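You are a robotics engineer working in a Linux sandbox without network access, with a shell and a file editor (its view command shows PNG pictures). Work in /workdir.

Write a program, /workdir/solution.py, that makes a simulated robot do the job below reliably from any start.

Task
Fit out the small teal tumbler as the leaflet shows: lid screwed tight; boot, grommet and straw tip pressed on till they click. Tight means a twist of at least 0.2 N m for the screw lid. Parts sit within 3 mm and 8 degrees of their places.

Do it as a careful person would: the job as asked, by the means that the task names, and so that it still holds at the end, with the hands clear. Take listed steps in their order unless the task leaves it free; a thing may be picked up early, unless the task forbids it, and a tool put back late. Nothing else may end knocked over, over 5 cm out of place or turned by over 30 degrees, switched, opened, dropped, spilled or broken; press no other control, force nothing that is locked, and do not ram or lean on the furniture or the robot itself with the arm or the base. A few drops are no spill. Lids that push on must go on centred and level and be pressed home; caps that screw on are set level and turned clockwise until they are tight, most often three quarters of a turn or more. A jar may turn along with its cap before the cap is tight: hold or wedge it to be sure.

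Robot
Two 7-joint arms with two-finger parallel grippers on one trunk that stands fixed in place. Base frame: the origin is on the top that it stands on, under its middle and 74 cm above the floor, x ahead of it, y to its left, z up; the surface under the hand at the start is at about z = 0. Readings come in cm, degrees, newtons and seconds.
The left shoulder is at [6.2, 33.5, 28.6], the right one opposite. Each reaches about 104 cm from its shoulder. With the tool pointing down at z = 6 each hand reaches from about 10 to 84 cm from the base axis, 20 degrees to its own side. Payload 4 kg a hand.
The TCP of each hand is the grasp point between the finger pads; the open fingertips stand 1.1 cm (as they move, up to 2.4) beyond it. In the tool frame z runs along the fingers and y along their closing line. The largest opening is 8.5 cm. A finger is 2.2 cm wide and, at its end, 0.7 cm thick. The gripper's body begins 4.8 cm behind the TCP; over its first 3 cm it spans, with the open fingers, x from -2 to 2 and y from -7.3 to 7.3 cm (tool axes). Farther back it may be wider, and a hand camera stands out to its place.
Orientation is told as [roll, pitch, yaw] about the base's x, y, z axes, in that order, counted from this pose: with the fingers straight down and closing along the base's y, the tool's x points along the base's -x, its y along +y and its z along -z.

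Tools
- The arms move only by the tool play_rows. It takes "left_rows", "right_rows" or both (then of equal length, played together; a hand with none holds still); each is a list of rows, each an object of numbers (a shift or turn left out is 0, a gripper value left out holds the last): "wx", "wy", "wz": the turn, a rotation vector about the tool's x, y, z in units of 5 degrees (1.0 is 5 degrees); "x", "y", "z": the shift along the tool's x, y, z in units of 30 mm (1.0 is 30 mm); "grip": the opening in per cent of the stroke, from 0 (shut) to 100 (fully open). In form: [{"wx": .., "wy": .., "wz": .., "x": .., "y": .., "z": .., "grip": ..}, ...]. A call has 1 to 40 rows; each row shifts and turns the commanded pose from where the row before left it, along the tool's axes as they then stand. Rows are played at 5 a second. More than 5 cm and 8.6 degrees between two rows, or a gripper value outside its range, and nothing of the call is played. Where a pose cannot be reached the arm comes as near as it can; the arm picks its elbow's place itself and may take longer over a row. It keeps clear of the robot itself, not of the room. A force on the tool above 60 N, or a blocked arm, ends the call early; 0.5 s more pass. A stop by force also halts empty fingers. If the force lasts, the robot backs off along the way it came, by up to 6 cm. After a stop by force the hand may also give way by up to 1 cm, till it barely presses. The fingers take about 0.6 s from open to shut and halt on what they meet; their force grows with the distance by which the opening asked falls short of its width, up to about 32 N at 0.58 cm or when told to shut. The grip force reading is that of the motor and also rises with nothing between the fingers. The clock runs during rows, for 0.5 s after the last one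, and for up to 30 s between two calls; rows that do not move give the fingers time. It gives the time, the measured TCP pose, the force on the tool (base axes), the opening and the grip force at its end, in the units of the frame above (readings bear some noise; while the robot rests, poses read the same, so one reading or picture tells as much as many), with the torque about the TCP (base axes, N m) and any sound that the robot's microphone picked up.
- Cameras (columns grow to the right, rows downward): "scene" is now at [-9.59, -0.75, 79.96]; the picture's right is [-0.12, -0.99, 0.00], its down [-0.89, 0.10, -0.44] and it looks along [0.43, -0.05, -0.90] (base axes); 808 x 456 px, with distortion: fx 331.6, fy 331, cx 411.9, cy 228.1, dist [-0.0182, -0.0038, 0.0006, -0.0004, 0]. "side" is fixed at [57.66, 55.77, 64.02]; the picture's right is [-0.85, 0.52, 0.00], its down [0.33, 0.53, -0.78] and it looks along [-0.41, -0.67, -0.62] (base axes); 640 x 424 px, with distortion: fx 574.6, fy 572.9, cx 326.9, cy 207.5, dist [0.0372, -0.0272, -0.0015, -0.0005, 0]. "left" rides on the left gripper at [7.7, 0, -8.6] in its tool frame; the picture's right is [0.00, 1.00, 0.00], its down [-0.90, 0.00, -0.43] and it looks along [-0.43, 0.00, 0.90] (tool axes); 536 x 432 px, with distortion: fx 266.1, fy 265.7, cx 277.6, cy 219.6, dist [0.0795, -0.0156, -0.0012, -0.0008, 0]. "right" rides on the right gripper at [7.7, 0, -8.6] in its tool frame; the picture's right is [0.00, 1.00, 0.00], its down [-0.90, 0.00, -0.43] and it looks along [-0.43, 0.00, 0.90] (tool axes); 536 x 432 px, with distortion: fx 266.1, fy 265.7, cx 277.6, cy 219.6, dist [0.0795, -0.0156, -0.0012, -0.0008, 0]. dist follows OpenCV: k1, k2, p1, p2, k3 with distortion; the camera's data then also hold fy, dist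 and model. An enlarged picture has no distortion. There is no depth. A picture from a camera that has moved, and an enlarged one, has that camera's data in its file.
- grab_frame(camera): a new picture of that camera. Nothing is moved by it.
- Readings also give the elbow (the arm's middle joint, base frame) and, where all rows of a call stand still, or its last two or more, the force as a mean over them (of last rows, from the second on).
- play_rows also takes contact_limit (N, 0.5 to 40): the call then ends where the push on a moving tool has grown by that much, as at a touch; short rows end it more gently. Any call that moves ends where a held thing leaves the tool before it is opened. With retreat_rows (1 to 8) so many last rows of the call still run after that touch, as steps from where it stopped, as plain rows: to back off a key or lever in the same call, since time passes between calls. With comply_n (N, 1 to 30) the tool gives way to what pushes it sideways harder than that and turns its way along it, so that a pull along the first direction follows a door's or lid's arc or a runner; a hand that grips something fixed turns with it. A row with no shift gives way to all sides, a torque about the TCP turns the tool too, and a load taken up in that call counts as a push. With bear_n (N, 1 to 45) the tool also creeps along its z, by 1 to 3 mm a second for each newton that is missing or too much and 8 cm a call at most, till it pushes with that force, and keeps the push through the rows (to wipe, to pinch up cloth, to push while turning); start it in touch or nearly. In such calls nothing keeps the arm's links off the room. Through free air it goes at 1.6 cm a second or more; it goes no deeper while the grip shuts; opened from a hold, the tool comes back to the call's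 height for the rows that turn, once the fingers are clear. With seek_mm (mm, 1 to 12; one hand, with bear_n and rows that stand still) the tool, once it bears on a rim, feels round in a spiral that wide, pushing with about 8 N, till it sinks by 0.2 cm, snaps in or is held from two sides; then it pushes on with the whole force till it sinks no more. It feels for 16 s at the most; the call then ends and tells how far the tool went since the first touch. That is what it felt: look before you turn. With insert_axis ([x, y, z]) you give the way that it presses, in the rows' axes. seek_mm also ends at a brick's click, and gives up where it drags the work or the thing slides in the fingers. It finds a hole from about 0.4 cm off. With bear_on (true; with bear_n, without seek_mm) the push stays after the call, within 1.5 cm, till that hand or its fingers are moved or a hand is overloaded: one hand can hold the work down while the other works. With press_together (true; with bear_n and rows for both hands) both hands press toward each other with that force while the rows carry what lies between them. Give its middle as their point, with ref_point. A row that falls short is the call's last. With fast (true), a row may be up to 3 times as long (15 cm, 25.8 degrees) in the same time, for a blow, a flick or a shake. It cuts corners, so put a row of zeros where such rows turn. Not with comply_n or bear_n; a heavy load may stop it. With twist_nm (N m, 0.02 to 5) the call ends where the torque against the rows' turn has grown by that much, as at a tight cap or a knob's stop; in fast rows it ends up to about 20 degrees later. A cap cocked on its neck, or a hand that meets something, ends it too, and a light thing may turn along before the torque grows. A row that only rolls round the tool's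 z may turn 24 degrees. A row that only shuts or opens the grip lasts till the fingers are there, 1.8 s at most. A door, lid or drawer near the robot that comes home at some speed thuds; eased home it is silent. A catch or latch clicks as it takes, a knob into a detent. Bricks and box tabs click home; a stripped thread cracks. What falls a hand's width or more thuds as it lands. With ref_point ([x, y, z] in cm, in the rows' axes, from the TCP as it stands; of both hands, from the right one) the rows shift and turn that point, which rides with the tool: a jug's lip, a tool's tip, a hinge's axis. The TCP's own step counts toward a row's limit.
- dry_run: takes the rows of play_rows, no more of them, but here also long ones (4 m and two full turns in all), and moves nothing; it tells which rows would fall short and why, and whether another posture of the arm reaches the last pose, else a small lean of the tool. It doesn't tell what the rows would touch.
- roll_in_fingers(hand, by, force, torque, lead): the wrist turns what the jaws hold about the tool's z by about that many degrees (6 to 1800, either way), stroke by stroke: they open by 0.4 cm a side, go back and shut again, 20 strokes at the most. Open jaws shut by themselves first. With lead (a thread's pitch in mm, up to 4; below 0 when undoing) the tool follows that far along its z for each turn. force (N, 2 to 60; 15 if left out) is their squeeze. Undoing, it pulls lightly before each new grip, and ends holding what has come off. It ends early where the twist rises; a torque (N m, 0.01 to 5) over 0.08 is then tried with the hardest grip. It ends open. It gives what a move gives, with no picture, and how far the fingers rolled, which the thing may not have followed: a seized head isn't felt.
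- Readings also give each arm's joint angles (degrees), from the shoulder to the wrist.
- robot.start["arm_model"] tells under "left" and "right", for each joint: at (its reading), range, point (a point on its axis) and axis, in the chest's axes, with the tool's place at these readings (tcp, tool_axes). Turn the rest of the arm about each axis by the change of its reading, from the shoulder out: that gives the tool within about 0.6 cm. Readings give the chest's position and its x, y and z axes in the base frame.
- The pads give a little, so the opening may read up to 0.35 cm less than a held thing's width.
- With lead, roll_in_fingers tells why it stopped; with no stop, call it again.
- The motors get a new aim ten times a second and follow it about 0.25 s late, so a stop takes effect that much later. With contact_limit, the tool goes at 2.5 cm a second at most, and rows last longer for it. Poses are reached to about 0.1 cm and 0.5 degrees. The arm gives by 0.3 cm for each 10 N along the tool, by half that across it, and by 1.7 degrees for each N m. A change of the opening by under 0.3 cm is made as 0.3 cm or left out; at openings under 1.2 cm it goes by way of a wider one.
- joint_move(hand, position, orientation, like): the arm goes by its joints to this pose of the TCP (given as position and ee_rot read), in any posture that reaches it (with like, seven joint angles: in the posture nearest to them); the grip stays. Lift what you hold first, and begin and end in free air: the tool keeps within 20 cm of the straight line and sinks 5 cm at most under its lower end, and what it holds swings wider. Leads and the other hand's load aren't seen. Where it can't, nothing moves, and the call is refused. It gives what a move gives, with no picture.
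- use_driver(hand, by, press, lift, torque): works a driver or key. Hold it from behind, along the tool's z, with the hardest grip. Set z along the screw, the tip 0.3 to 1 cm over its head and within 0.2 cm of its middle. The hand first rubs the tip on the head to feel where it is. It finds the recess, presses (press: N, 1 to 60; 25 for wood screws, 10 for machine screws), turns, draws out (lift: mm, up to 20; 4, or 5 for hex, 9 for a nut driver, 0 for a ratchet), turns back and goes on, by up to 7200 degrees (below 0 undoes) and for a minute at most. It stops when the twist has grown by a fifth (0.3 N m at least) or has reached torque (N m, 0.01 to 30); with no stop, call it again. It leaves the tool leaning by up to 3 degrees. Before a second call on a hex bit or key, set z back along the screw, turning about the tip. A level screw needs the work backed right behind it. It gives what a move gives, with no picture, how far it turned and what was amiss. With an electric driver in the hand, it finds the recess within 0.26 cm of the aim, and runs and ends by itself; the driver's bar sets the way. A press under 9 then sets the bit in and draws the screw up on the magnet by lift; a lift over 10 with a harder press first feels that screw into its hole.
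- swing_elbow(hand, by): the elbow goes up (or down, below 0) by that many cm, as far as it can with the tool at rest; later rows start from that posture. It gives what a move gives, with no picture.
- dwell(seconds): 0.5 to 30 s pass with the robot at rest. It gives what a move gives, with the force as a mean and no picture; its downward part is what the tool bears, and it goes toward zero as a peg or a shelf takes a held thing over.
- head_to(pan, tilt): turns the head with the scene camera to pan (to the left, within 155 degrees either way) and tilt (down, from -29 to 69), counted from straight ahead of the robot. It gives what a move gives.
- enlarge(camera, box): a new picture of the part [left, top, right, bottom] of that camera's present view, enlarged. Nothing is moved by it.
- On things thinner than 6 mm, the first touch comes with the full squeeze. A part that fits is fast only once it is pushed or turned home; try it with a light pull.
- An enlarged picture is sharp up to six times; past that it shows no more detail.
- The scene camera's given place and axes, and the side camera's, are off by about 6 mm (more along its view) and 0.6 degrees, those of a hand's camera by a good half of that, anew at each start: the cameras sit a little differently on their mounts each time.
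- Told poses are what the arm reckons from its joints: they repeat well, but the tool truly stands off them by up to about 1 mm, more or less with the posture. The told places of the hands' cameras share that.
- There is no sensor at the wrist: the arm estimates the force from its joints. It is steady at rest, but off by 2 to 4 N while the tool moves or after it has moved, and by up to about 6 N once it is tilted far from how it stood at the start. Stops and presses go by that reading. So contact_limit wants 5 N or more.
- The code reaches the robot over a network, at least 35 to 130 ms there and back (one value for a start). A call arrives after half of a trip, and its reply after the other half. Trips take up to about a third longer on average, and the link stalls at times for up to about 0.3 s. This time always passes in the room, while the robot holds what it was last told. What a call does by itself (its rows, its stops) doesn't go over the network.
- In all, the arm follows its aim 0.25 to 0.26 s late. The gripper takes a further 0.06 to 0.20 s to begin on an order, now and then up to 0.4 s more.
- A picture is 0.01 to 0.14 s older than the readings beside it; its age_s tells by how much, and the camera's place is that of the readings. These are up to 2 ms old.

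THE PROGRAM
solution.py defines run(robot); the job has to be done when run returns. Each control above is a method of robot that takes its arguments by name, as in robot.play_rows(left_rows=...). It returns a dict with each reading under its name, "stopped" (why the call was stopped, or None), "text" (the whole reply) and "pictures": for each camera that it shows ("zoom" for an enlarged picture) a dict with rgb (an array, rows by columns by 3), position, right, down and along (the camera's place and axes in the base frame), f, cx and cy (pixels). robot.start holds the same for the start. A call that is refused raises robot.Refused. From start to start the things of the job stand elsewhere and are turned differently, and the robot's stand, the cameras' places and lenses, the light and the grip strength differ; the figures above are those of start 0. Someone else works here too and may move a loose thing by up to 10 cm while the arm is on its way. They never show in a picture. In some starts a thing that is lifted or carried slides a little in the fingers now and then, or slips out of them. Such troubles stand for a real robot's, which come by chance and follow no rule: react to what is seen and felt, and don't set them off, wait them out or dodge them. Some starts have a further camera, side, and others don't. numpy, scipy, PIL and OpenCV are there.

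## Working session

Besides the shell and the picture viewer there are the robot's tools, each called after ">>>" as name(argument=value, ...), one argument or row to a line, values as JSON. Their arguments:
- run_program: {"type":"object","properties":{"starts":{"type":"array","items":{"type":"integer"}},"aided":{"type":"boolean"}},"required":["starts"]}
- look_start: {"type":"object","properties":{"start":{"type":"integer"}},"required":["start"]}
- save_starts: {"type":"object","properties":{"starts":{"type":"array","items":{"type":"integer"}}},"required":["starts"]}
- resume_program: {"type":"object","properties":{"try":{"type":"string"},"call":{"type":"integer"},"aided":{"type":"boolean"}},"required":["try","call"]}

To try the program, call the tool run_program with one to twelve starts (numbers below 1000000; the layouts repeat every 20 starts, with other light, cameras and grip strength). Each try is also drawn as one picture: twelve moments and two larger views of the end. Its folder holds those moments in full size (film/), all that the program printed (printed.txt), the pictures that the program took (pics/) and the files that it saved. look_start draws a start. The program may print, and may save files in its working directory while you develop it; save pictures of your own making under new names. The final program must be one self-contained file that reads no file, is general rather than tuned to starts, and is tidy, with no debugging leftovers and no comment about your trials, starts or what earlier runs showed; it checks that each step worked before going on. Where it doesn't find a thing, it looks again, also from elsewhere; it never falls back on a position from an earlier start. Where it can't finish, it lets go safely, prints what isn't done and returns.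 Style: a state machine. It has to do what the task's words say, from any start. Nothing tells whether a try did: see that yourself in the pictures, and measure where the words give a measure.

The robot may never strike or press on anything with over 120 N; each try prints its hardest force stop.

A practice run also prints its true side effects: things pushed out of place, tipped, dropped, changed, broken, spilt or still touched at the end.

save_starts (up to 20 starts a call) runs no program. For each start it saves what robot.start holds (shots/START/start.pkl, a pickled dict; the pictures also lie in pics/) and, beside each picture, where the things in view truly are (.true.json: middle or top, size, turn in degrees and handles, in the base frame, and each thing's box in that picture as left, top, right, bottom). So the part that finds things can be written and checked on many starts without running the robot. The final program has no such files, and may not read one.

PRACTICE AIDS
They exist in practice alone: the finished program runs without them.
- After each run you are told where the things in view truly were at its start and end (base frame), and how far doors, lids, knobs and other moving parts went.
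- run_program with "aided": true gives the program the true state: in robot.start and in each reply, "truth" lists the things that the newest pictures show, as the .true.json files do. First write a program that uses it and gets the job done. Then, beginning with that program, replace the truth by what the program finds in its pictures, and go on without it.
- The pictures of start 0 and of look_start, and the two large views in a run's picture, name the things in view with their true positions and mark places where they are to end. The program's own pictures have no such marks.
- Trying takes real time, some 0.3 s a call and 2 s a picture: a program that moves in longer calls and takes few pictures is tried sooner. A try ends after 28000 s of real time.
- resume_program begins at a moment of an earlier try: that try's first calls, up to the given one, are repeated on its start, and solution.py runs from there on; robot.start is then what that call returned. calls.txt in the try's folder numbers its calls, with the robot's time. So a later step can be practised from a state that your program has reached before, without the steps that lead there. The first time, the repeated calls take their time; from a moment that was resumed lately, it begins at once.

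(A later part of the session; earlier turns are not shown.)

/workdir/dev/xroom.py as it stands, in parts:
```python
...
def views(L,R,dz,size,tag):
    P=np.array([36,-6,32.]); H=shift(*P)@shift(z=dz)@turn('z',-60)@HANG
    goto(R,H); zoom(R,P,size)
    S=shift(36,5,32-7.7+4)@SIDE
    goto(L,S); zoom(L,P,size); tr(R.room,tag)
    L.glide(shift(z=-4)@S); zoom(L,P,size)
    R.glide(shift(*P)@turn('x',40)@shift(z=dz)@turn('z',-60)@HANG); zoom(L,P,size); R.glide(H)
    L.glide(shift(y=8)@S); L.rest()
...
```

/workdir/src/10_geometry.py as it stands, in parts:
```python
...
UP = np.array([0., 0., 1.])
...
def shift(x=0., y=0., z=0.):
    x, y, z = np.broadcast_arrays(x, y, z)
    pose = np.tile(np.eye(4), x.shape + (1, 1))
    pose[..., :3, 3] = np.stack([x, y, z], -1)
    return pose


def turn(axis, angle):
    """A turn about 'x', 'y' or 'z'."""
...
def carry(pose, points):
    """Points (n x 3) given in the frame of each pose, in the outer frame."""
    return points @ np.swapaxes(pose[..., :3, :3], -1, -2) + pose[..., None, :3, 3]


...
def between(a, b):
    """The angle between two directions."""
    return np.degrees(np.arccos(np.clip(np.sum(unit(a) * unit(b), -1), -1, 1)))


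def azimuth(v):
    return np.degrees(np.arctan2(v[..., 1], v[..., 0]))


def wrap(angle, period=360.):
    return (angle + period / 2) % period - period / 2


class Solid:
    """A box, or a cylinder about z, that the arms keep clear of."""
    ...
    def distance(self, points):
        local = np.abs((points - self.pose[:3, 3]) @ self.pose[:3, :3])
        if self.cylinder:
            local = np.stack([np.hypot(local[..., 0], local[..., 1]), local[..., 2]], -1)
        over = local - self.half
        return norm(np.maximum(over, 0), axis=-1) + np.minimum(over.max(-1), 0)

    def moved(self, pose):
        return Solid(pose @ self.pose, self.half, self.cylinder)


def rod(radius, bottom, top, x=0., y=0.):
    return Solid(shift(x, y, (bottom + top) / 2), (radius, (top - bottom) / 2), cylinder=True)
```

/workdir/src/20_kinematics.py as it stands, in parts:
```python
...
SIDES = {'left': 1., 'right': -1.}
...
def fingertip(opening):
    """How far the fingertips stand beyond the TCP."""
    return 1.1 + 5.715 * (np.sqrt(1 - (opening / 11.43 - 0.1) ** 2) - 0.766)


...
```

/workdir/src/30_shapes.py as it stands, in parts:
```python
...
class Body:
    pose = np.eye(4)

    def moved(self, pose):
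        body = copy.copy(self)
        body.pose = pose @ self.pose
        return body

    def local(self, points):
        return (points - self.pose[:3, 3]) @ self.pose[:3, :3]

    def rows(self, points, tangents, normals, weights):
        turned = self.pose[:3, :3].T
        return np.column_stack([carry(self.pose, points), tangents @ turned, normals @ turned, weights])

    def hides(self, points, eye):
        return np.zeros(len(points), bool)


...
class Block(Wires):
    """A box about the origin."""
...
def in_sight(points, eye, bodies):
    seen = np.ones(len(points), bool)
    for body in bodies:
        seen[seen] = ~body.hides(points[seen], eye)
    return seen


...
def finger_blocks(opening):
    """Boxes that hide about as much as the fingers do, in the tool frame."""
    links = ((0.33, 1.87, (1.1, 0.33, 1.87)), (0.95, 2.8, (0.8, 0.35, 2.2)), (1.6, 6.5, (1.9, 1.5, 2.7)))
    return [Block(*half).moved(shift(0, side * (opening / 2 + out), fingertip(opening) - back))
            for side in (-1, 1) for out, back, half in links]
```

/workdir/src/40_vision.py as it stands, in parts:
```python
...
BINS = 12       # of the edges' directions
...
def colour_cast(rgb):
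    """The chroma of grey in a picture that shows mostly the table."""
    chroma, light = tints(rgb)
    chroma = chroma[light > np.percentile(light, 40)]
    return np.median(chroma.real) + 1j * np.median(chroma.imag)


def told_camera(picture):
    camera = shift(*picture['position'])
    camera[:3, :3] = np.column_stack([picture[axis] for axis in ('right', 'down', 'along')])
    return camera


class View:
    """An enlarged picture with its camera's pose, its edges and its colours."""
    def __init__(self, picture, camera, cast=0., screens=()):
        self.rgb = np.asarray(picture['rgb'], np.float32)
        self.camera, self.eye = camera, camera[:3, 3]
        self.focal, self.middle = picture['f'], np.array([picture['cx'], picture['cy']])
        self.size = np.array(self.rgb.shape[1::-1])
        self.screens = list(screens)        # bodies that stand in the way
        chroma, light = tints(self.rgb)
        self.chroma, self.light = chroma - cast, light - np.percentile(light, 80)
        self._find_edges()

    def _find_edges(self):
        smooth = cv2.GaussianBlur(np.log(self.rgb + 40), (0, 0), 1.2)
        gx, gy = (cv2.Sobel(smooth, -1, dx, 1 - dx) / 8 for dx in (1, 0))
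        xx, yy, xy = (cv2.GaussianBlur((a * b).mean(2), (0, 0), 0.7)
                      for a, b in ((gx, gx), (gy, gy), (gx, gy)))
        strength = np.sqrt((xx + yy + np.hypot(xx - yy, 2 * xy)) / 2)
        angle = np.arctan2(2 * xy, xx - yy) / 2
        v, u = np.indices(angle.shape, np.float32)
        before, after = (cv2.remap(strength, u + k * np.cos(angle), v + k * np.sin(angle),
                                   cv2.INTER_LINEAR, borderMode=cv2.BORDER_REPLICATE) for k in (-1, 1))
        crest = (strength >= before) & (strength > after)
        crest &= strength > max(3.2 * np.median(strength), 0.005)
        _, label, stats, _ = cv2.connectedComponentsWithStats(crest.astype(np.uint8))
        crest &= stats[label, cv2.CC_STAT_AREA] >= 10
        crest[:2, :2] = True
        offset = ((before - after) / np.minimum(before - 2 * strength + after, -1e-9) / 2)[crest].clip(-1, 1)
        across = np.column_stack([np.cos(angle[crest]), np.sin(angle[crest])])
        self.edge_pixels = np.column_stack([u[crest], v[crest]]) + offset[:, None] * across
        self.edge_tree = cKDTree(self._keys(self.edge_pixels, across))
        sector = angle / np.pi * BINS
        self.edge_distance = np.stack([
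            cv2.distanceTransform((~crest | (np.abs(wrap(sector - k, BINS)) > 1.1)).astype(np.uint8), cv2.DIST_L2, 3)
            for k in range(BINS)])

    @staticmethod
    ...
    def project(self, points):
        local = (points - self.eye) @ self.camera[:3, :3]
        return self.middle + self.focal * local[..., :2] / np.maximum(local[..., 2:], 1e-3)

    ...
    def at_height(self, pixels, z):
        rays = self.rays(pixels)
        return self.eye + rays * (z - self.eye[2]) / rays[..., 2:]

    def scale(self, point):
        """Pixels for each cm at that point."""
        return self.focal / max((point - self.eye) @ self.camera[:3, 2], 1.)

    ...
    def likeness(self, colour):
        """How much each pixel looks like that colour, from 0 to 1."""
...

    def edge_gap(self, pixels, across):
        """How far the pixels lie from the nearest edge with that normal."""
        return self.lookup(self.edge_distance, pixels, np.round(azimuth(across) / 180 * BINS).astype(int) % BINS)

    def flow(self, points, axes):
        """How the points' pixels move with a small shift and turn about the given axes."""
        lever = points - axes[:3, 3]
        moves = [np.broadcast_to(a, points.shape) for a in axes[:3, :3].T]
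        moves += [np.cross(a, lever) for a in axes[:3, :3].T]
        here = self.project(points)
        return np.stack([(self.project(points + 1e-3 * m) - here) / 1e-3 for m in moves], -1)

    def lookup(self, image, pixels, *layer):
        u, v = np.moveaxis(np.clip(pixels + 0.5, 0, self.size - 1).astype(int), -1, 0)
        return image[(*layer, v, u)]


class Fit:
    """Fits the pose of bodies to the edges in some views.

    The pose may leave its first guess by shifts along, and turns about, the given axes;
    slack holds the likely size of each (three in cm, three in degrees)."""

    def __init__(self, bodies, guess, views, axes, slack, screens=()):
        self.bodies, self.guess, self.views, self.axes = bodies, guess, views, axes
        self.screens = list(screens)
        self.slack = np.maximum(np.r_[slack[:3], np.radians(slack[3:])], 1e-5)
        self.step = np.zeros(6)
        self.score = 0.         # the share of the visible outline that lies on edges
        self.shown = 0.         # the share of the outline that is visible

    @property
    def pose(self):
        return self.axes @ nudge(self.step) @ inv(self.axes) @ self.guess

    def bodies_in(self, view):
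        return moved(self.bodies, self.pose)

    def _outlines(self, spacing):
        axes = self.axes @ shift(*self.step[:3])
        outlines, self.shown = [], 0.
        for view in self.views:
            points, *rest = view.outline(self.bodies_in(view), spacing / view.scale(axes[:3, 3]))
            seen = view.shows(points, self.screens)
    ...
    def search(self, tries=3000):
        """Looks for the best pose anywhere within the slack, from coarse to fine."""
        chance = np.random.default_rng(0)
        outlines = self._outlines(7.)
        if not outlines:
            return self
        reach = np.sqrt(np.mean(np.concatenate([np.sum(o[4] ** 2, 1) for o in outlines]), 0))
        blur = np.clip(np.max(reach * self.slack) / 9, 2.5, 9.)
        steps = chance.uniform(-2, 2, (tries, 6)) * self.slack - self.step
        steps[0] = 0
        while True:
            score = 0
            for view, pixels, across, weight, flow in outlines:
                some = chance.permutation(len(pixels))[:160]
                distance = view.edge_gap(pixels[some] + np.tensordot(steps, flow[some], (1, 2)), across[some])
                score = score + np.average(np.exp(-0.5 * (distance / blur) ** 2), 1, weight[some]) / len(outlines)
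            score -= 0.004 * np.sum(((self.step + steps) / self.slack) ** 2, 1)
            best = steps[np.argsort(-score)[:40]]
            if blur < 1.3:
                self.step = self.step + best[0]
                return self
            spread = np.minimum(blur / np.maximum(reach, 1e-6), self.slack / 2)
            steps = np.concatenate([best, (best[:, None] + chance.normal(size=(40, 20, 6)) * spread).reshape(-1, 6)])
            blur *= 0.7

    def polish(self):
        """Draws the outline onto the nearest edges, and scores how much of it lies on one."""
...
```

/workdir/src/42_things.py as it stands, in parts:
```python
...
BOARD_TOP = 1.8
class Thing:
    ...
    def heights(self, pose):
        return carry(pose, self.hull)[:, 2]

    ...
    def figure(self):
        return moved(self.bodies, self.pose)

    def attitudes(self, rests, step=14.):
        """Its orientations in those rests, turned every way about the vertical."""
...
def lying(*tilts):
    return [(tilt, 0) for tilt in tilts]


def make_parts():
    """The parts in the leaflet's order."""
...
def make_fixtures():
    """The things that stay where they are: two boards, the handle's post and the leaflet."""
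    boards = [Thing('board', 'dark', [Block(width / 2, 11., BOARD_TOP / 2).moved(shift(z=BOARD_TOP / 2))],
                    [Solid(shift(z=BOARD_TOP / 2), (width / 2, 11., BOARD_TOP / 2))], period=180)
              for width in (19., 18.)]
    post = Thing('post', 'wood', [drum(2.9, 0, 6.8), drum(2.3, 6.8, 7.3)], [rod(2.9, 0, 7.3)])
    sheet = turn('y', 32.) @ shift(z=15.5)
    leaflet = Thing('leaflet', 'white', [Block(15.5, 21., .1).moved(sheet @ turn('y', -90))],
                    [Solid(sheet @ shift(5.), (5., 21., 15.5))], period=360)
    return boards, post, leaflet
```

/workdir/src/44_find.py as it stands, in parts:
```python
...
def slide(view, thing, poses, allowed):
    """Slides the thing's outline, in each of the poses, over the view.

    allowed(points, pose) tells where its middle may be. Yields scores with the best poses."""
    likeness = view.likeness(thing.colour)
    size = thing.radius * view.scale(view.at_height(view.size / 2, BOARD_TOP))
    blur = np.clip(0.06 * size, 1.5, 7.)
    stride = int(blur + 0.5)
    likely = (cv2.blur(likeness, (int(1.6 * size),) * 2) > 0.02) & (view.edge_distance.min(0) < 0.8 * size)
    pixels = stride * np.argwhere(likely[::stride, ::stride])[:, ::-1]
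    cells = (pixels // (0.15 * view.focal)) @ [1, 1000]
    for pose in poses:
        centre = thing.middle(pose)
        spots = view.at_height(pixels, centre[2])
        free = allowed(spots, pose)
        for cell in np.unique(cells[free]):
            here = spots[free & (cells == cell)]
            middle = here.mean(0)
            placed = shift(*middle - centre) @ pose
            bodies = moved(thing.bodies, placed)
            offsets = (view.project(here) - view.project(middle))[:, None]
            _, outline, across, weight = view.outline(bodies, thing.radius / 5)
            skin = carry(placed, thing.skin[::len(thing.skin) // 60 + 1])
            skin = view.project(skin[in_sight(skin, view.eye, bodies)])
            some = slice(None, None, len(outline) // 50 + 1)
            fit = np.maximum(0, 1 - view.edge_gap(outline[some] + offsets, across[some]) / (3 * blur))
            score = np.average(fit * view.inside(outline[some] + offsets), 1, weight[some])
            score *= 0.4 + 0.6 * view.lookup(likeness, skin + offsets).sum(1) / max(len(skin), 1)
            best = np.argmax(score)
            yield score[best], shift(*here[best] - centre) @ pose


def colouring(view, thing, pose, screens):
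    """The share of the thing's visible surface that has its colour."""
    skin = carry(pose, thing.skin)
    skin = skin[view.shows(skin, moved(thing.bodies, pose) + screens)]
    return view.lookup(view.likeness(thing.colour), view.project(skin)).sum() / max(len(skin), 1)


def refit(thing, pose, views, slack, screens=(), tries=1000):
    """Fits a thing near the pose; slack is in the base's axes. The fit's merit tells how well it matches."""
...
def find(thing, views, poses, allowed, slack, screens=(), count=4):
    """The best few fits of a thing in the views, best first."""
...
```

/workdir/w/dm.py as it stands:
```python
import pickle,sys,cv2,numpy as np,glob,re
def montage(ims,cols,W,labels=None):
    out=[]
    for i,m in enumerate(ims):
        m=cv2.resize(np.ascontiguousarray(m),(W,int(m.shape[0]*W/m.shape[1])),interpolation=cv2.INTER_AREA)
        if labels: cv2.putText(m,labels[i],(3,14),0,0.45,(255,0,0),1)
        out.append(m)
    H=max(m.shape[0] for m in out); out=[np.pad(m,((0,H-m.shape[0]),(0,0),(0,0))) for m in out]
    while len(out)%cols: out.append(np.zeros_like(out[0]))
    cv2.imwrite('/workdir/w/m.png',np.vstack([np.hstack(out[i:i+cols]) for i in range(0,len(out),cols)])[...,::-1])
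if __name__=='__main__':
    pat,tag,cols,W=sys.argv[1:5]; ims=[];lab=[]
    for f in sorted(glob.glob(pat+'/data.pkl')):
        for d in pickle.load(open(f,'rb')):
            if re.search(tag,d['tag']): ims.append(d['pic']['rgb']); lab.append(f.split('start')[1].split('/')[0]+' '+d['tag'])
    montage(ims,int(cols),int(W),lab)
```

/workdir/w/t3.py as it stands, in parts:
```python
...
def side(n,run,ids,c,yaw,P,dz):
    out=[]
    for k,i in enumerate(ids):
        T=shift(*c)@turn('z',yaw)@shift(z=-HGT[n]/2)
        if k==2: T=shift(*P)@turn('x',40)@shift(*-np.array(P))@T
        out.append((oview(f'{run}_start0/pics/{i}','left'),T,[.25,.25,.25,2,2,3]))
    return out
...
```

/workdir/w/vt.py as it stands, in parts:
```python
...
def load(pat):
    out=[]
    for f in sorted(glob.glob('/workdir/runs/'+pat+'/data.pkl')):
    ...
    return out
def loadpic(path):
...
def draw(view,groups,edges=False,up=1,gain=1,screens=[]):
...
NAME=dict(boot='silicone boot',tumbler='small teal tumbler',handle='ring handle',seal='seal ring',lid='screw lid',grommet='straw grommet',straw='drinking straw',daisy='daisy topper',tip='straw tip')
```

View /workdir/w/m.png

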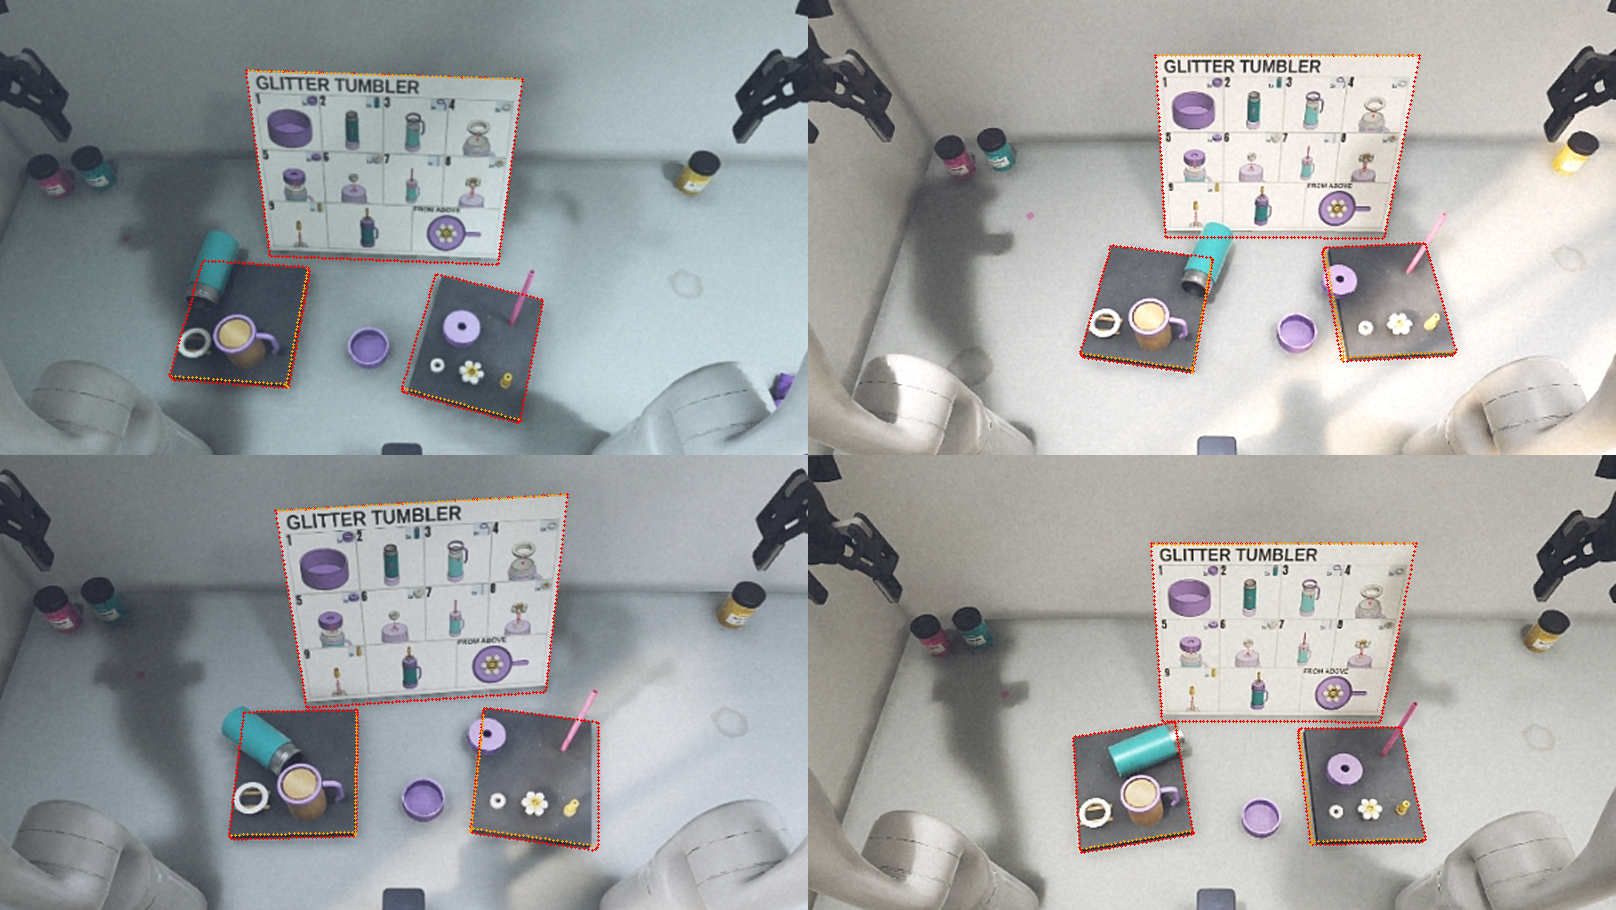

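```bash
cd /workdir; cat > src/46_room.py <<'E'
# --------------------------------------------------------------------------- what is where

ROUGH = (.5, .5, .3, 8., 8., 8.)        # slack of a fit after a search, and ...
LEVEL = (.5, .5, .3, .4, .4, 8.)        # ... of one whose thing stands level


class Room:
    """All that the robot knows of the table."""

    def __init__(self):
        self.parts = make_parts()
        self.named = {part.name: part for part in self.parts}
        self.boards, self.post, self.leaflet = make_fixtures()
        self.fixtures = self.boards + [self.post, self.leaflet]
        self.holders = {}               # pegs and rails, by the part that was seen on them
        self.mistakes = []              # (part, place) where a closer look showed nothing

    def known(self, but=()):
        return [thing for thing in self.fixtures + self.parts if thing.pose is not None and thing not in but]

    def fitted(self):
        return [part for part in self.parts if part.fitted]

    def solids(self, but=()):
        bounds = [Solid(shift(0, 72, 50), (100, 10, 50)), Solid(shift(76, 0, 50), (10, 100, 50))]
        holders = [solid for part, solid in self.holders.items() if part not in but]
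        return bounds + holders + [solid for thing in self.known(but) for solid in thing.solids()]

    def screens(self, but=()):
        return [body for thing in self.known(but) if thing is not self.leaflet for body in thing.figure()]

    @staticmethod
    def trunk(side=None):
        """The robot's own stand, head post and shoulders, without the shoulder on that side."""
        return ([Solid(shift(-1, 0, 6), (9, 3, 6)), rod(5, 0, 6),
                 rod(2.5, 0, 72).moved(shift(z=11) @ turn('y', -11))]
                + [rod(6, 0, 35, 6, 33 * sign) for name, sign in SIDES.items() if name != side])

    def off_boards(self, points):
        """How far the points lie outside the boards, seen from above; below 0 over one."""
        flat = [Solid(board.pose, (*board.shell[0].half[:2], 999)) for board in self.boards]
        return np.min([solid.distance(points) for solid in flat], 0)

    def on_table(self, points):
        """Which points lie within the arms' range and not under the leaflet."""
        sheet = (points - self.leaflet.pose[:3, 3]) @ self.leaflet.pose[:3, :3]
        hidden = (sheet[:, 0] > 1 + 0.6 * points[:, 2]) & (np.abs(sheet[:, 1]) < 23)
        return (points[:, 0] > 6) & (points[:, 0] < 58) & (np.abs(points[:, 1]) < 52) & ~hidden

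    # ---- the furniture

    def find_fixtures(self, view):
        """Looks for the boards, the post and the leaflet in a view of the whole table."""
        def in_range(points, pose):
            return (points[:, 0] > 8) & (points[:, 0] < 80) & (np.abs(points[:, 1]) < 52)

        def clear_of_boards(points, pose):
            taken = [board.pose[:2, 3] for board in self.boards if board.pose is not None]
            return in_range(points, pose) & np.all([norm(points[:, :2] - at, axis=1) > 16 for at in taken], 0)

        for board in self.boards:
            board.pose = None
        for board in self.boards:
            self._place(board, view, list(board.attitudes(board.rests, 8.)), clear_of_boards, 0.4)
        self._place(self.leaflet, view, turn('z', np.arange(-36., 37., 6.)), in_range, 0.4)
        self._place(self.post, view, [shift(z=BOARD_TOP)], lambda points, pose: self.off_boards(points) < 0, 0.15)

    def _place(self, thing, view, poses, allowed, least):
        fits = find(thing, [view], poses, allowed, (1., 1., .1, .3, .3, 5.), count=3)
        if not fits or fits[0].merit < least:
            raise Trouble(f'the {thing.name} is not in sight')
        thing.pose = upright(fits[0].pose, poses[0][2, 3])

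    def review(self, view, centre, but):
        """Corrects the places of the things around a point by a hand camera's view."""
        for thing in self.known(but):
            if min(solid.distance(centre) for solid in thing.solids()) < 12:
                fit = refit(thing, thing.pose, [view], (.9, .9, .02, .1, .1, 1.5), self.screens([thing]))
                if fit.score > 0.55 and fit.shown > 0.2:
                    change = fit.pose @ inv(thing.pose)
                    thing.pose = fit.pose
                    if thing in self.holders:
                        self.holders[thing] = self.holders[thing].moved(change)

    # ---- the parts

    def resting(self, part, rests):
        """The part's poses, at the origin, on the table, on a board and in its holder."""
        poses = [shift(z=part.stand) @ pose for pose in part.attitudes(lying(0))] if part.stand else []
        for pose in part.attitudes(rests):
            poses += [shift(z=level - part.heights(pose).min()) @ pose for level in (0, BOARD_TOP)]
        return poses

    def look_for(self, part, views, rests, near=None, count=4):
        """The best fit of a loose part, if any; near limits the search to (point, distance)."""
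        def allowed(points, pose):
            off = self.off_boards(points)
            on_board = part.heights(pose).min() > 0.1
            free = self.on_table(points) & (off < 1.5 if on_board else off > -1.5)
            if near:
                return free & (norm(points[:, :2] - near[0][:2], axis=1) < near[1])
            for other in self.known(self.fixtures + [part]):
                if other.colour == part.colour:
                    free &= norm(points - other.middle(), axis=1) > min(part.radius, other.radius)
            for place in (place for mistaken, place in self.mistakes if mistaken is part):
                free &= norm(points[:, :2] - place[:2], axis=1) > 2
            return free

        fits = find(part, views, self.resting(part, rests), allowed, ROUGH, self.screens([part]), count)
        return fits[0] if fits else None

    def survey(self, views, parts):
        """Looks for these parts on the whole table: first as they usually lie, then any way up."""
        for part in parts:
            part.pose = None
        for count, least in ((1, 0.55), (None, 0.3)):
            fits = {part: self.look_for(part, views, part.rests[:count], count=3) for part in parts if part.pose is None}
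            for part in sorted((p for p in fits if fits[p]), key=lambda p: -fits[p].merit):
                middle = part.middle(fits[part].pose)
                if any(other.colour == part.colour and norm(other.middle() - middle) < 2.5 for other in self.known()):
                    fits[part] = self.look_for(part, views, part.rests[:count], count=3)
                if fits[part] and fits[part].merit > least:
                    self.note(part, fits[part].pose)

    def note(self, part, pose):
        """Keeps a loose part's pose, and the holder that it shows to be there."""
        part.pose = pose
        if part.stand and BOARD_TOP < part.stand < 4 and abs(pose[2, 3] - part.stand) < 0.3 and pose[2, 2] > 0.98:
            self.holders[part] = rod(min(part.radius, 2.), 0, part.stand + 0.8, *pose[:2, 3])


def upright(pose, height):
    """The level pose at that height that is nearest to the given one."""
    return shift(*pose[:2, 3], height) @ turn('z', azimuth(pose[:3, 0]))


E
cd w; cat >> vt.py <<'E'
class Trouble(Exception): pass
def overview(d):
    p=dict(d['pic']); x0,y0,x1,y1=128,0,696,320; k=808/(x1-x0)
    p['rgb']=cv2.resize(p['rgb'][y0:y1,x0:x1],None,fx=k,fy=k,interpolation=cv2.INTER_CUBIC); p['f']*=k; p['cx']=(p['cx']-x0+.5)*k-.5; p['cy']=(p['cy']-y0+.5)*k-.5
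    return View(p,told_camera(p),colour_cast(p['rgb']))
E
cat > t9.py <<'E'
from vt import *
D=[d for d in load('01[67]*') if d['tag'] in('scene','tile')]; ims=[]
of=Room.look_for
def lf(s,part,*a,**k):
    f=of(s,part,*a,**k); part.m=getattr(part,'m','')+'/'+(f'{f.merit:.2f}' if f else '-'); return f
Room.look_for=lf
for i in range(0,len(D),3):
    d=D[i]; T=d['truth']
    if len(sys.argv)>1 and d['run'].split('start')[1] not in sys.argv[1:]: continue
    room=Room(); t=time.time(); v=overview(d); cast=colour_cast(d['pic']['rgb'])
    try: room.find_fixtures(v)
    except Trouble as e: print(d['run'],e); continue
    t1=time.time(); V=[View(e['pic'],told_camera(e['pic']),cast) for e in D[i+1:i+3]]; room.survey(V,room.parts)
    E={p.name:(p.middle()-T[NAME[p.name]]['centre']) for p in room.parts if p.pose is not None}; m=np.median(list(E.values()),0)
    print(d['run'][9:],f'{t1-t:.1f} {time.time()-t1:.1f}',' '.join(f"{p.name[:3]}{p.m}"+(' NONE' if p.pose is None else (f" e{norm(E[p.name]-m):.1f}" if norm(E[p.name]-m)>.7 else '')+(f" t{between(p.pose[:3,2],UP):.0f}({T[NAME[p.name]]['tilt']})" if abs(between(p.pose[:3,2],UP)-T[NAME[p.name]]['tilt'])>8 else '')) for p in room.parts))
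    ims+=[draw(w,[t.figure() for t in room.known()]) for w in V]
montage(ims[:4],2,808)
E
python3 t9.py
```

```text
0 3.0 9.7 boo/0.79 tum/0.75 han/0.71 sea/0.85 lid/0.80 gro/0.75 str/0.90 dai/0.70 e0.8 tip/0.81 e0.8
3 2.8 11.3 boo/0.81 tum/0.70 e1.5 han/0.75 sea/0.87 lid/0.82 gro/0.59 str/0.92 dai/0.81 e1.0 tip/0.73
4 3.2 11.7 boo/0.78 tum/0.77 han/0.76 sea/0.88 lid/0.70/0.67 e1.5 t5(33) gro/0.72 e2.1 str/0.90 dai/0.71 e0.8 tip/0.84 e0.8
7 3.1 11.1 boo/0.70 tum/0.76 han/0.77 sea/0.88 lid/0.84 gro/0.64 str/0.92 dai/0.73 e0.8 tip/0.81 e0.8
21 3.1 12.9 boo/0.77 tum/0.79 han/0.81 sea/0.77 lid/0.87 gro/0.69 str/0.92 dai/0.81 e0.9 tip/0.78
22 3.0 12.6 boo/0.76 tum/0.79 e1.9 han/0.74 sea/0.82 e0.9 lid/0.89 gro/0.71 e0.7 str/0.87 dai/0.57 e0.9 tip/0.61
25 3.2 12.9 boo/0.78 tum/0.76 han/0.77 sea/0.85 lid/0.90 gro/0.70 str/0.88 dai/0.69 tip/0.69 e0.9
26 3.6 10.4 boo/0.71 tum/0.78 han/0.71 sea/0.82 e0.9 lid/0.85 gro/0.64 str/0.93 dai/0.74 tip/0.88
28 3.0 29.4 boo/0.80 tum/0.81 han/0.81 sea/0.86 lid/0.88 gro/0.54/0.70 e2.0 str/0.93 dai/0.77 tip/0.82 e0.8
29 3.0 10.4 boo/0.70 tum/0.75 han/0.65 sea/0.82 e1.2 lid/0.82 gro/0.57 str/0.86 dai/0.78 tip/0.75
31 3.7 12.8 boo/0.72 tum/0.81 e1.7 han/0.76 sea/0.84 lid/0.84 gro/0.58 e2.0 t2(51) str/0.93 dai/0.59 e0.9 tip/0.82
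32 3.4 33.7 boo/0.76 tum/0.69 han/0.74 sea/0.85 lid/0.81 gro/0.52/0.73 str/0.93 dai/0.83 e0.9 tip/0.81
35 3.4 13.7 boo/0.81 tum/0.77 han/0.80 sea/0.83 lid/0.85 gro/0.56 t0(180) str/0.91 dai/0.79 tip/0.74 e0.8
36 3.0 14.4 boo/0.51/0.57 t177(0) tum/0.61 e0.7 han/0.75 sea/0.79 e0.9 lid/0.83 gro/0.56 e0.8 str/0.90 e2.1 dai/0.74 e0.8 tip/0.86 e0.8
38 3.1 9.1 boo/0.73 tum/0.68 han/0.76 sea/0.80 lid/0.90 gro/0.61 str/0.93 dai/0.81 tip/0.82 e0.8
39 3.4 12.2 boo/0.74 tum/0.80 e2.1 han/0.76 sea/0.87 lid/0.84 gro/0.70 str/0.92 dai/0.78 tip/0.83 e0.9
```

```bash
cd /workdir/w; python3 -m cProfile -s tottime t9.py 36 31 | head -32 | cut -c1-170
```

```text
31 3.9 14.9 boo/0.72 tum/0.81 e1.7 han/0.76 sea/0.84 lid/0.84 gro/0.58 e2.0 t2(51) str/0.93 dai/0.59 e0.9 tip/0.82
36 3.4 16.7 boo/0.51/0.57 t177(0) tum/0.61 e0.7 han/0.75 sea/0.79 e0.9 lid/0.83 gro/0.56 e0.8 str/0.90 e2.1 dai/0.74 e0.8 tip/0.86 e0.8
         13452391 function calls (13437722 primitive calls) in 39.820 seconds

   Ordered by: internal time

   ncalls  tottime  percall  cumtime  percall filename:lineno(function)
    13316    6.510    0.000   36.277    0.003 44_find.py:3(slide)
   518529    5.679    0.000    5.679    0.000 {method 'reduce' of 'numpy.ufunc' objects}
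    50560    3.845    0.000    5.447    0.000 30_shapes.py:121(hides)
    26861    3.178    0.000    6.199    0.000 40_vision.py:123(lookup)
    52649    2.333    0.000    2.333    0.000 _methods.py:98(_clip)
    25233    1.165    0.000    3.854    0.000 30_shapes.py:93(_rims)
    13723    1.049    0.000    3.988    0.000 40_vision.py:85(inside)
   233797    0.889    0.000    1.220    0.000 _shape_base_impl.py:628(column_stack)
    25233    0.887    0.000    3.239    0.000 30_shapes.py:105(_flanks)
    69847    0.809    0.000    0.809    0.000 40_vision.py:69(project)
   126211    0.534    0.000    1.295    0.000 30_shapes.py:5(spin)
   155483    0.458    0.000    0.458    0.000 30_shapes.py:24(local)
    75699    0.384    0.000    0.640    0.000 30_shapes.py:99(<genexpr>)
    72445    0.380    0.000    0.502    0.000 10_geometry.py:47(carry)
    27365    0.371    0.000    6.368    0.000 30_shapes.py:152(in_sight)
    84225    0.367    0.000    0.970    0.000 _linalg.py:2623(norm)
   100468    0.345    0.000    0.345    0.000 {method 'astype' of 'numpy.ndarray' objects}
      183    0.339    0.002    0.339    0.002 10_geometry.py:66(wrap)
    13642    0.331    0.000   12.195    0.001 40_vision.py:98(outline)
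    79614    0.325    0.000    0.551    0.000 _shape_base_impl.py:1211(tile)
    13510    0.318    0.000    0.982    0.000 _function_base_impl.py:434(average)
    56148    0.312    0.000    0.551    0.000 30_shapes.py:10(share_out)
    76299    0.283    0.000    0.822    0.000 10_geometry.py:8(unit)
     1580    0.272    0.000    1.294    0.001 10_geometry.py:76(distance)
    56108    0.267    0.000    1.001    0.000 30_shapes.py:27(rows)
```

View /workdir/w/m.png

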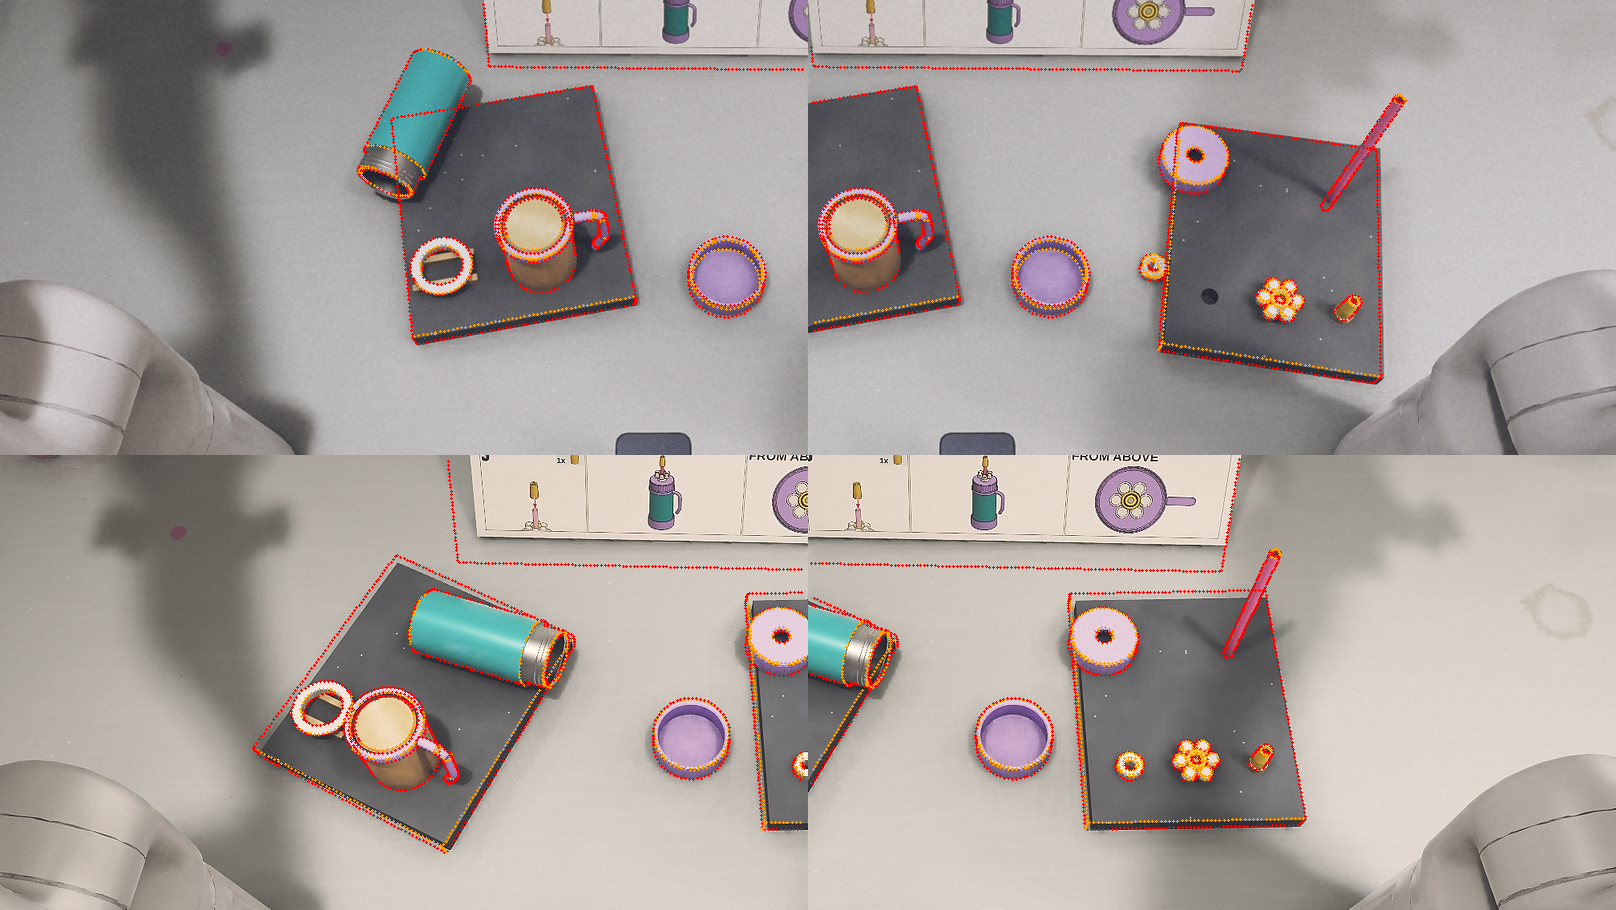

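```bash
cd /workdir; python3 - <<'E'
s=open('src/44_find.py').read()
a=s.index('    likeness = view.likeness(thing.colour)'); b=s.index('def colouring')
s=s[:a]+'''    likeness = view.likeness(thing.colour)
    size = thing.radius * view.scale(view.at_height(view.size / 2, BOARD_TOP))
    blur = np.clip(0.06 * size, 1.5, 7.)
    stride, border = int(blur + 0.5), int(1.6 * size) + 1
    layers = np.concatenate([np.maximum(0, 1 - view.edge_distance / (3 * blur)), likeness[None]], dtype=np.float32)
    layers = np.pad(layers, ((0, 0), (border, border), (border, border)))
    strides = np.array([1, layers.shape[2]])
    likely = (cv2.blur(likeness, (border, border)) > 0.02) & (view.edge_distance.min(0) < 0.8 * size)
    pixels = stride * np.argwhere(likely[::stride, ::stride])[:, ::-1]
    cells = (pixels // (0.15 * view.focal)) @ [1, 1000]
    sample = thing.skin[::len(thing.skin) // 60 + 1]

    def gather(anchors, offsets, layer):
        offsets = np.clip(np.round(offsets), -border, border).astype(int) + border
        return layers.ravel()[(anchors @ strides)[:, None] + offsets @ strides + layer * layers[0].size]

    for pose in poses:
        centre = thing.middle(pose)
        spots = view.at_height(pixels, centre[2])
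        free = allowed(spots, pose)
        for cell in np.unique(cells[free]):
            here = np.flatnonzero(free & (cells == cell))
            middle = spots[here].mean(0)
            placed = shift(*middle - centre) @ pose
            bodies, origin = moved(thing.bodies, placed), view.project(middle)
            _, outline, across, weight = view.outline(bodies, thing.radius / 5)
            some = slice(None, None, len(outline) // 50 + 1)
            edges = gather(pixels[here], outline[some] - origin, sector(across[some]))
            skin = carry(placed, sample)
            tint = gather(pixels[here], view.project(skin[in_sight(skin, view.eye, bodies)]) - origin, BINS)
            score = edges @ weight[some] / weight[some].sum() * (0.4 + 0.6 * tint.sum(1) / max(tint.shape[1], 1))
            yield score.max(), shift(*spots[here[np.argmax(score)]] - centre) @ pose


'''+s[b:]
open('src/44_find.py','w').write(s)
s=open('src/40_vision.py').read()
a=s.index('    def edge_gap'); b=s.index('    def flow(')
s=s[:a]+s[b:]
s=s.replace("view.edge_gap(pixels[some] + np.tensordot(steps, flow[some], (1, 2)), across[some])","view.lookup(view.edge_distance, pixels[some] + np.tensordot(steps, flow[some], (1, 2)),\n                                       sector(across[some]))")
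s=s.replace('''def told_camera''','''def sector(normals):
    """The bins of edges with these normals."""
    return np.round(azimuth(normals) / 180 * BINS).astype(int) % BINS


def told_camera''')
s=s.replace('''        sector = angle / np.pi * BINS
        self.edge_distance = np.stack([
            cv2.distanceTransform((~crest | (np.abs(wrap(sector - k, BINS)) > 1.1)).astype(np.uint8), cv2.DIST_L2, 3)
            for k in range(BINS)])
''','''        blank = np.ones((BINS,) + crest.shape, np.uint8)
        blank[:, crest] = np.abs(wrap(angle[crest] / np.pi * BINS - np.arange(BINS)[:, None], BINS)) > 1.1
        self.edge_distance = np.stack([cv2.distanceTransform(layer, cv2.DIST_L2, 3) for layer in blank])
''')
s=s.replace('''        self.camera, self.eye = camera, camera[:3, 3]
''','''        self.camera = camera
''').replace('''    def _find_edges(self):''','''    @property
    def eye(self):
        return self.camera[:3, 3]

    def _find_edges(self):''')
s=s.replace('''        u, v = np.moveaxis(np.clip(pixels + 0.5, 0, self.size - 1).astype(int), -1, 0)
''','''        u, v = ((pixels[..., k] + 0.5).clip(0, self.size[k] - 1).astype(int) for k in (0, 1))
''')
s=s.replace('''    def bodies_in(self, view):
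        return moved(self.bodies, self.pose)
''','''    def bodies_in(self, view):
        return moved(self.bodies[view] if isinstance(self.bodies, dict) else self.bodies, self.pose)
''').replace('''    """Fits the pose of bodies to the edges in some views.
''','''    """Fits the pose of bodies (a list, or a list for each view) to the edges in some views.
''')
open('src/40_vision.py','w').write(s)
s=open('src/30_shapes.py').read()
s=s.replace('''        return (points - self.pose[:3, 3]) @ self.pose[:3, :3]
''','''        return (points - self.pose[:3, 3]) @ self.back
''').replace('''    pose = np.eye(4)

    def moved(self, pose):
        body = copy.copy(self)
        body.pose = pose @ self.pose
''','''    pose, back = np.eye(4), np.eye(3)

    def moved(self, pose):
        body = copy.copy(self)
        body.pose = pose @ self.pose
        body.back = inv(body.pose[:3, :3].T)
''')
open('src/30_shapes.py','w').write(s)
s=open('src/42_things.py').read()
s=s.replace("[Block(15.5, 21., .1).moved(sheet @ turn('y', -90))]","[Block(14.85, 21., .1).moved(sheet @ shift(z=.8) @ turn('y', -90))]")
open('src/42_things.py','w').write(s)
E
cd w; cat > t10.py <<'E'
from vt import *
import pickle
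CAL=pickle.load(open('cal.pkl','rb'))
P={p.name:p for p in make_parts()}; g=P['grommet']
p=loadpic('/workdir/runs/013_start0/pics/297_zoom'); c=told_camera(p)
for side in ('right',):
    d=[d for d in load('016_start0') if d['tag']=='fingers' and d['side']==side][0]; mount=inv(d['tool'])@told_camera(d['pic'])
    v=View(p,mount@CAL['0',side],0,finger_blocks(1.43))
    for sy in (.62,.66,.7):
      for sx in (1,1.05,1.1,1.15,1.2):
        hold=inv(g.grasps[0].tools[24]); hold=shift(z=fingertip(1.43)-fingertip(2.1))@hold
        f=Fit(moved(g.bodies,np.diag([sx,sy,1,1])),hold,[v],shift(z=2),[.2,.05,.2,1,3,.1]).search().polish(); print(sy,sx,round(f.score,2),f.step[:3],np.degrees(f.step[3:]))
E
python3 t10.py; python3 t9.py 36 31
```

```text
0.62 1 0.69 [ 0.24 -0.   -0.17] [-0.06  0.88  0.  ]
0.62 1.05 0.66 [ 0.19 -0.01 -0.08] [-0.19  3.56  0.  ]
0.62 1.1 0.63 [ 0.15 -0.01 -0.03] [-0.19  6.11  0.  ]
0.62 1.15 0.55 [ 0.1  -0.01  0.04] [ 0.11  8.16 -0.  ]
0.62 1.2 0.58 [ 0.14 -0.01 -0.  ] [-0.28 10.72  0.  ]
0.66 1 0.78 [ 0.07 -0.    0.07] [ 0.22 -0.49  0.01]
0.66 1.05 0.75 [-0.09 -0.    0.3 ] [0.13 1.33 0.01]
0.66 1.1 0.64 [-0.13 -0.01  0.35] [-0.03  4.09  0.  ]
0.66 1.15 0.59 [-0.11 -0.01  0.33] [0.29 6.82 0.  ]
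0.66 1.2 0.55 [-0.09 -0.01  0.31] [0.37 9.24 0.  ]
0.7 1 0.72 [-0.   -0.    0.17] [ 0.05 -0.44  0.  ]
0.7 1.05 0.79 [-0.2  -0.01  0.45] [0.46 0.78 0.01]
0.7 1.1 0.81 [-0.37 -0.01  0.68] [0.41 2.3  0.02]
0.7 1.15 0.66 [-0.25 -0.01  0.53] [ 1.39  6.03 -0.  ]
0.7 1.2 0.61 [-0.16 -0.01  0.41] [0.42 9.27 0.01]
31 1.8 15.1 boo/0.72 tum/0.81 e1.7 han/0.72 sea/0.84 lid/0.84 gro/0.54/0.74 str/0.93 dai/0.60 tip/0.84 e1.0
36 1.5 8.4 boo/0.51/0.57 t177(0) tum/0.61 e0.7 han/0.75 sea/0.79 e0.9 lid/0.83 gro/0.56 e0.8 str/0.90 e2.1 dai/0.74 e0.8 tip/0.86 e0.8
```

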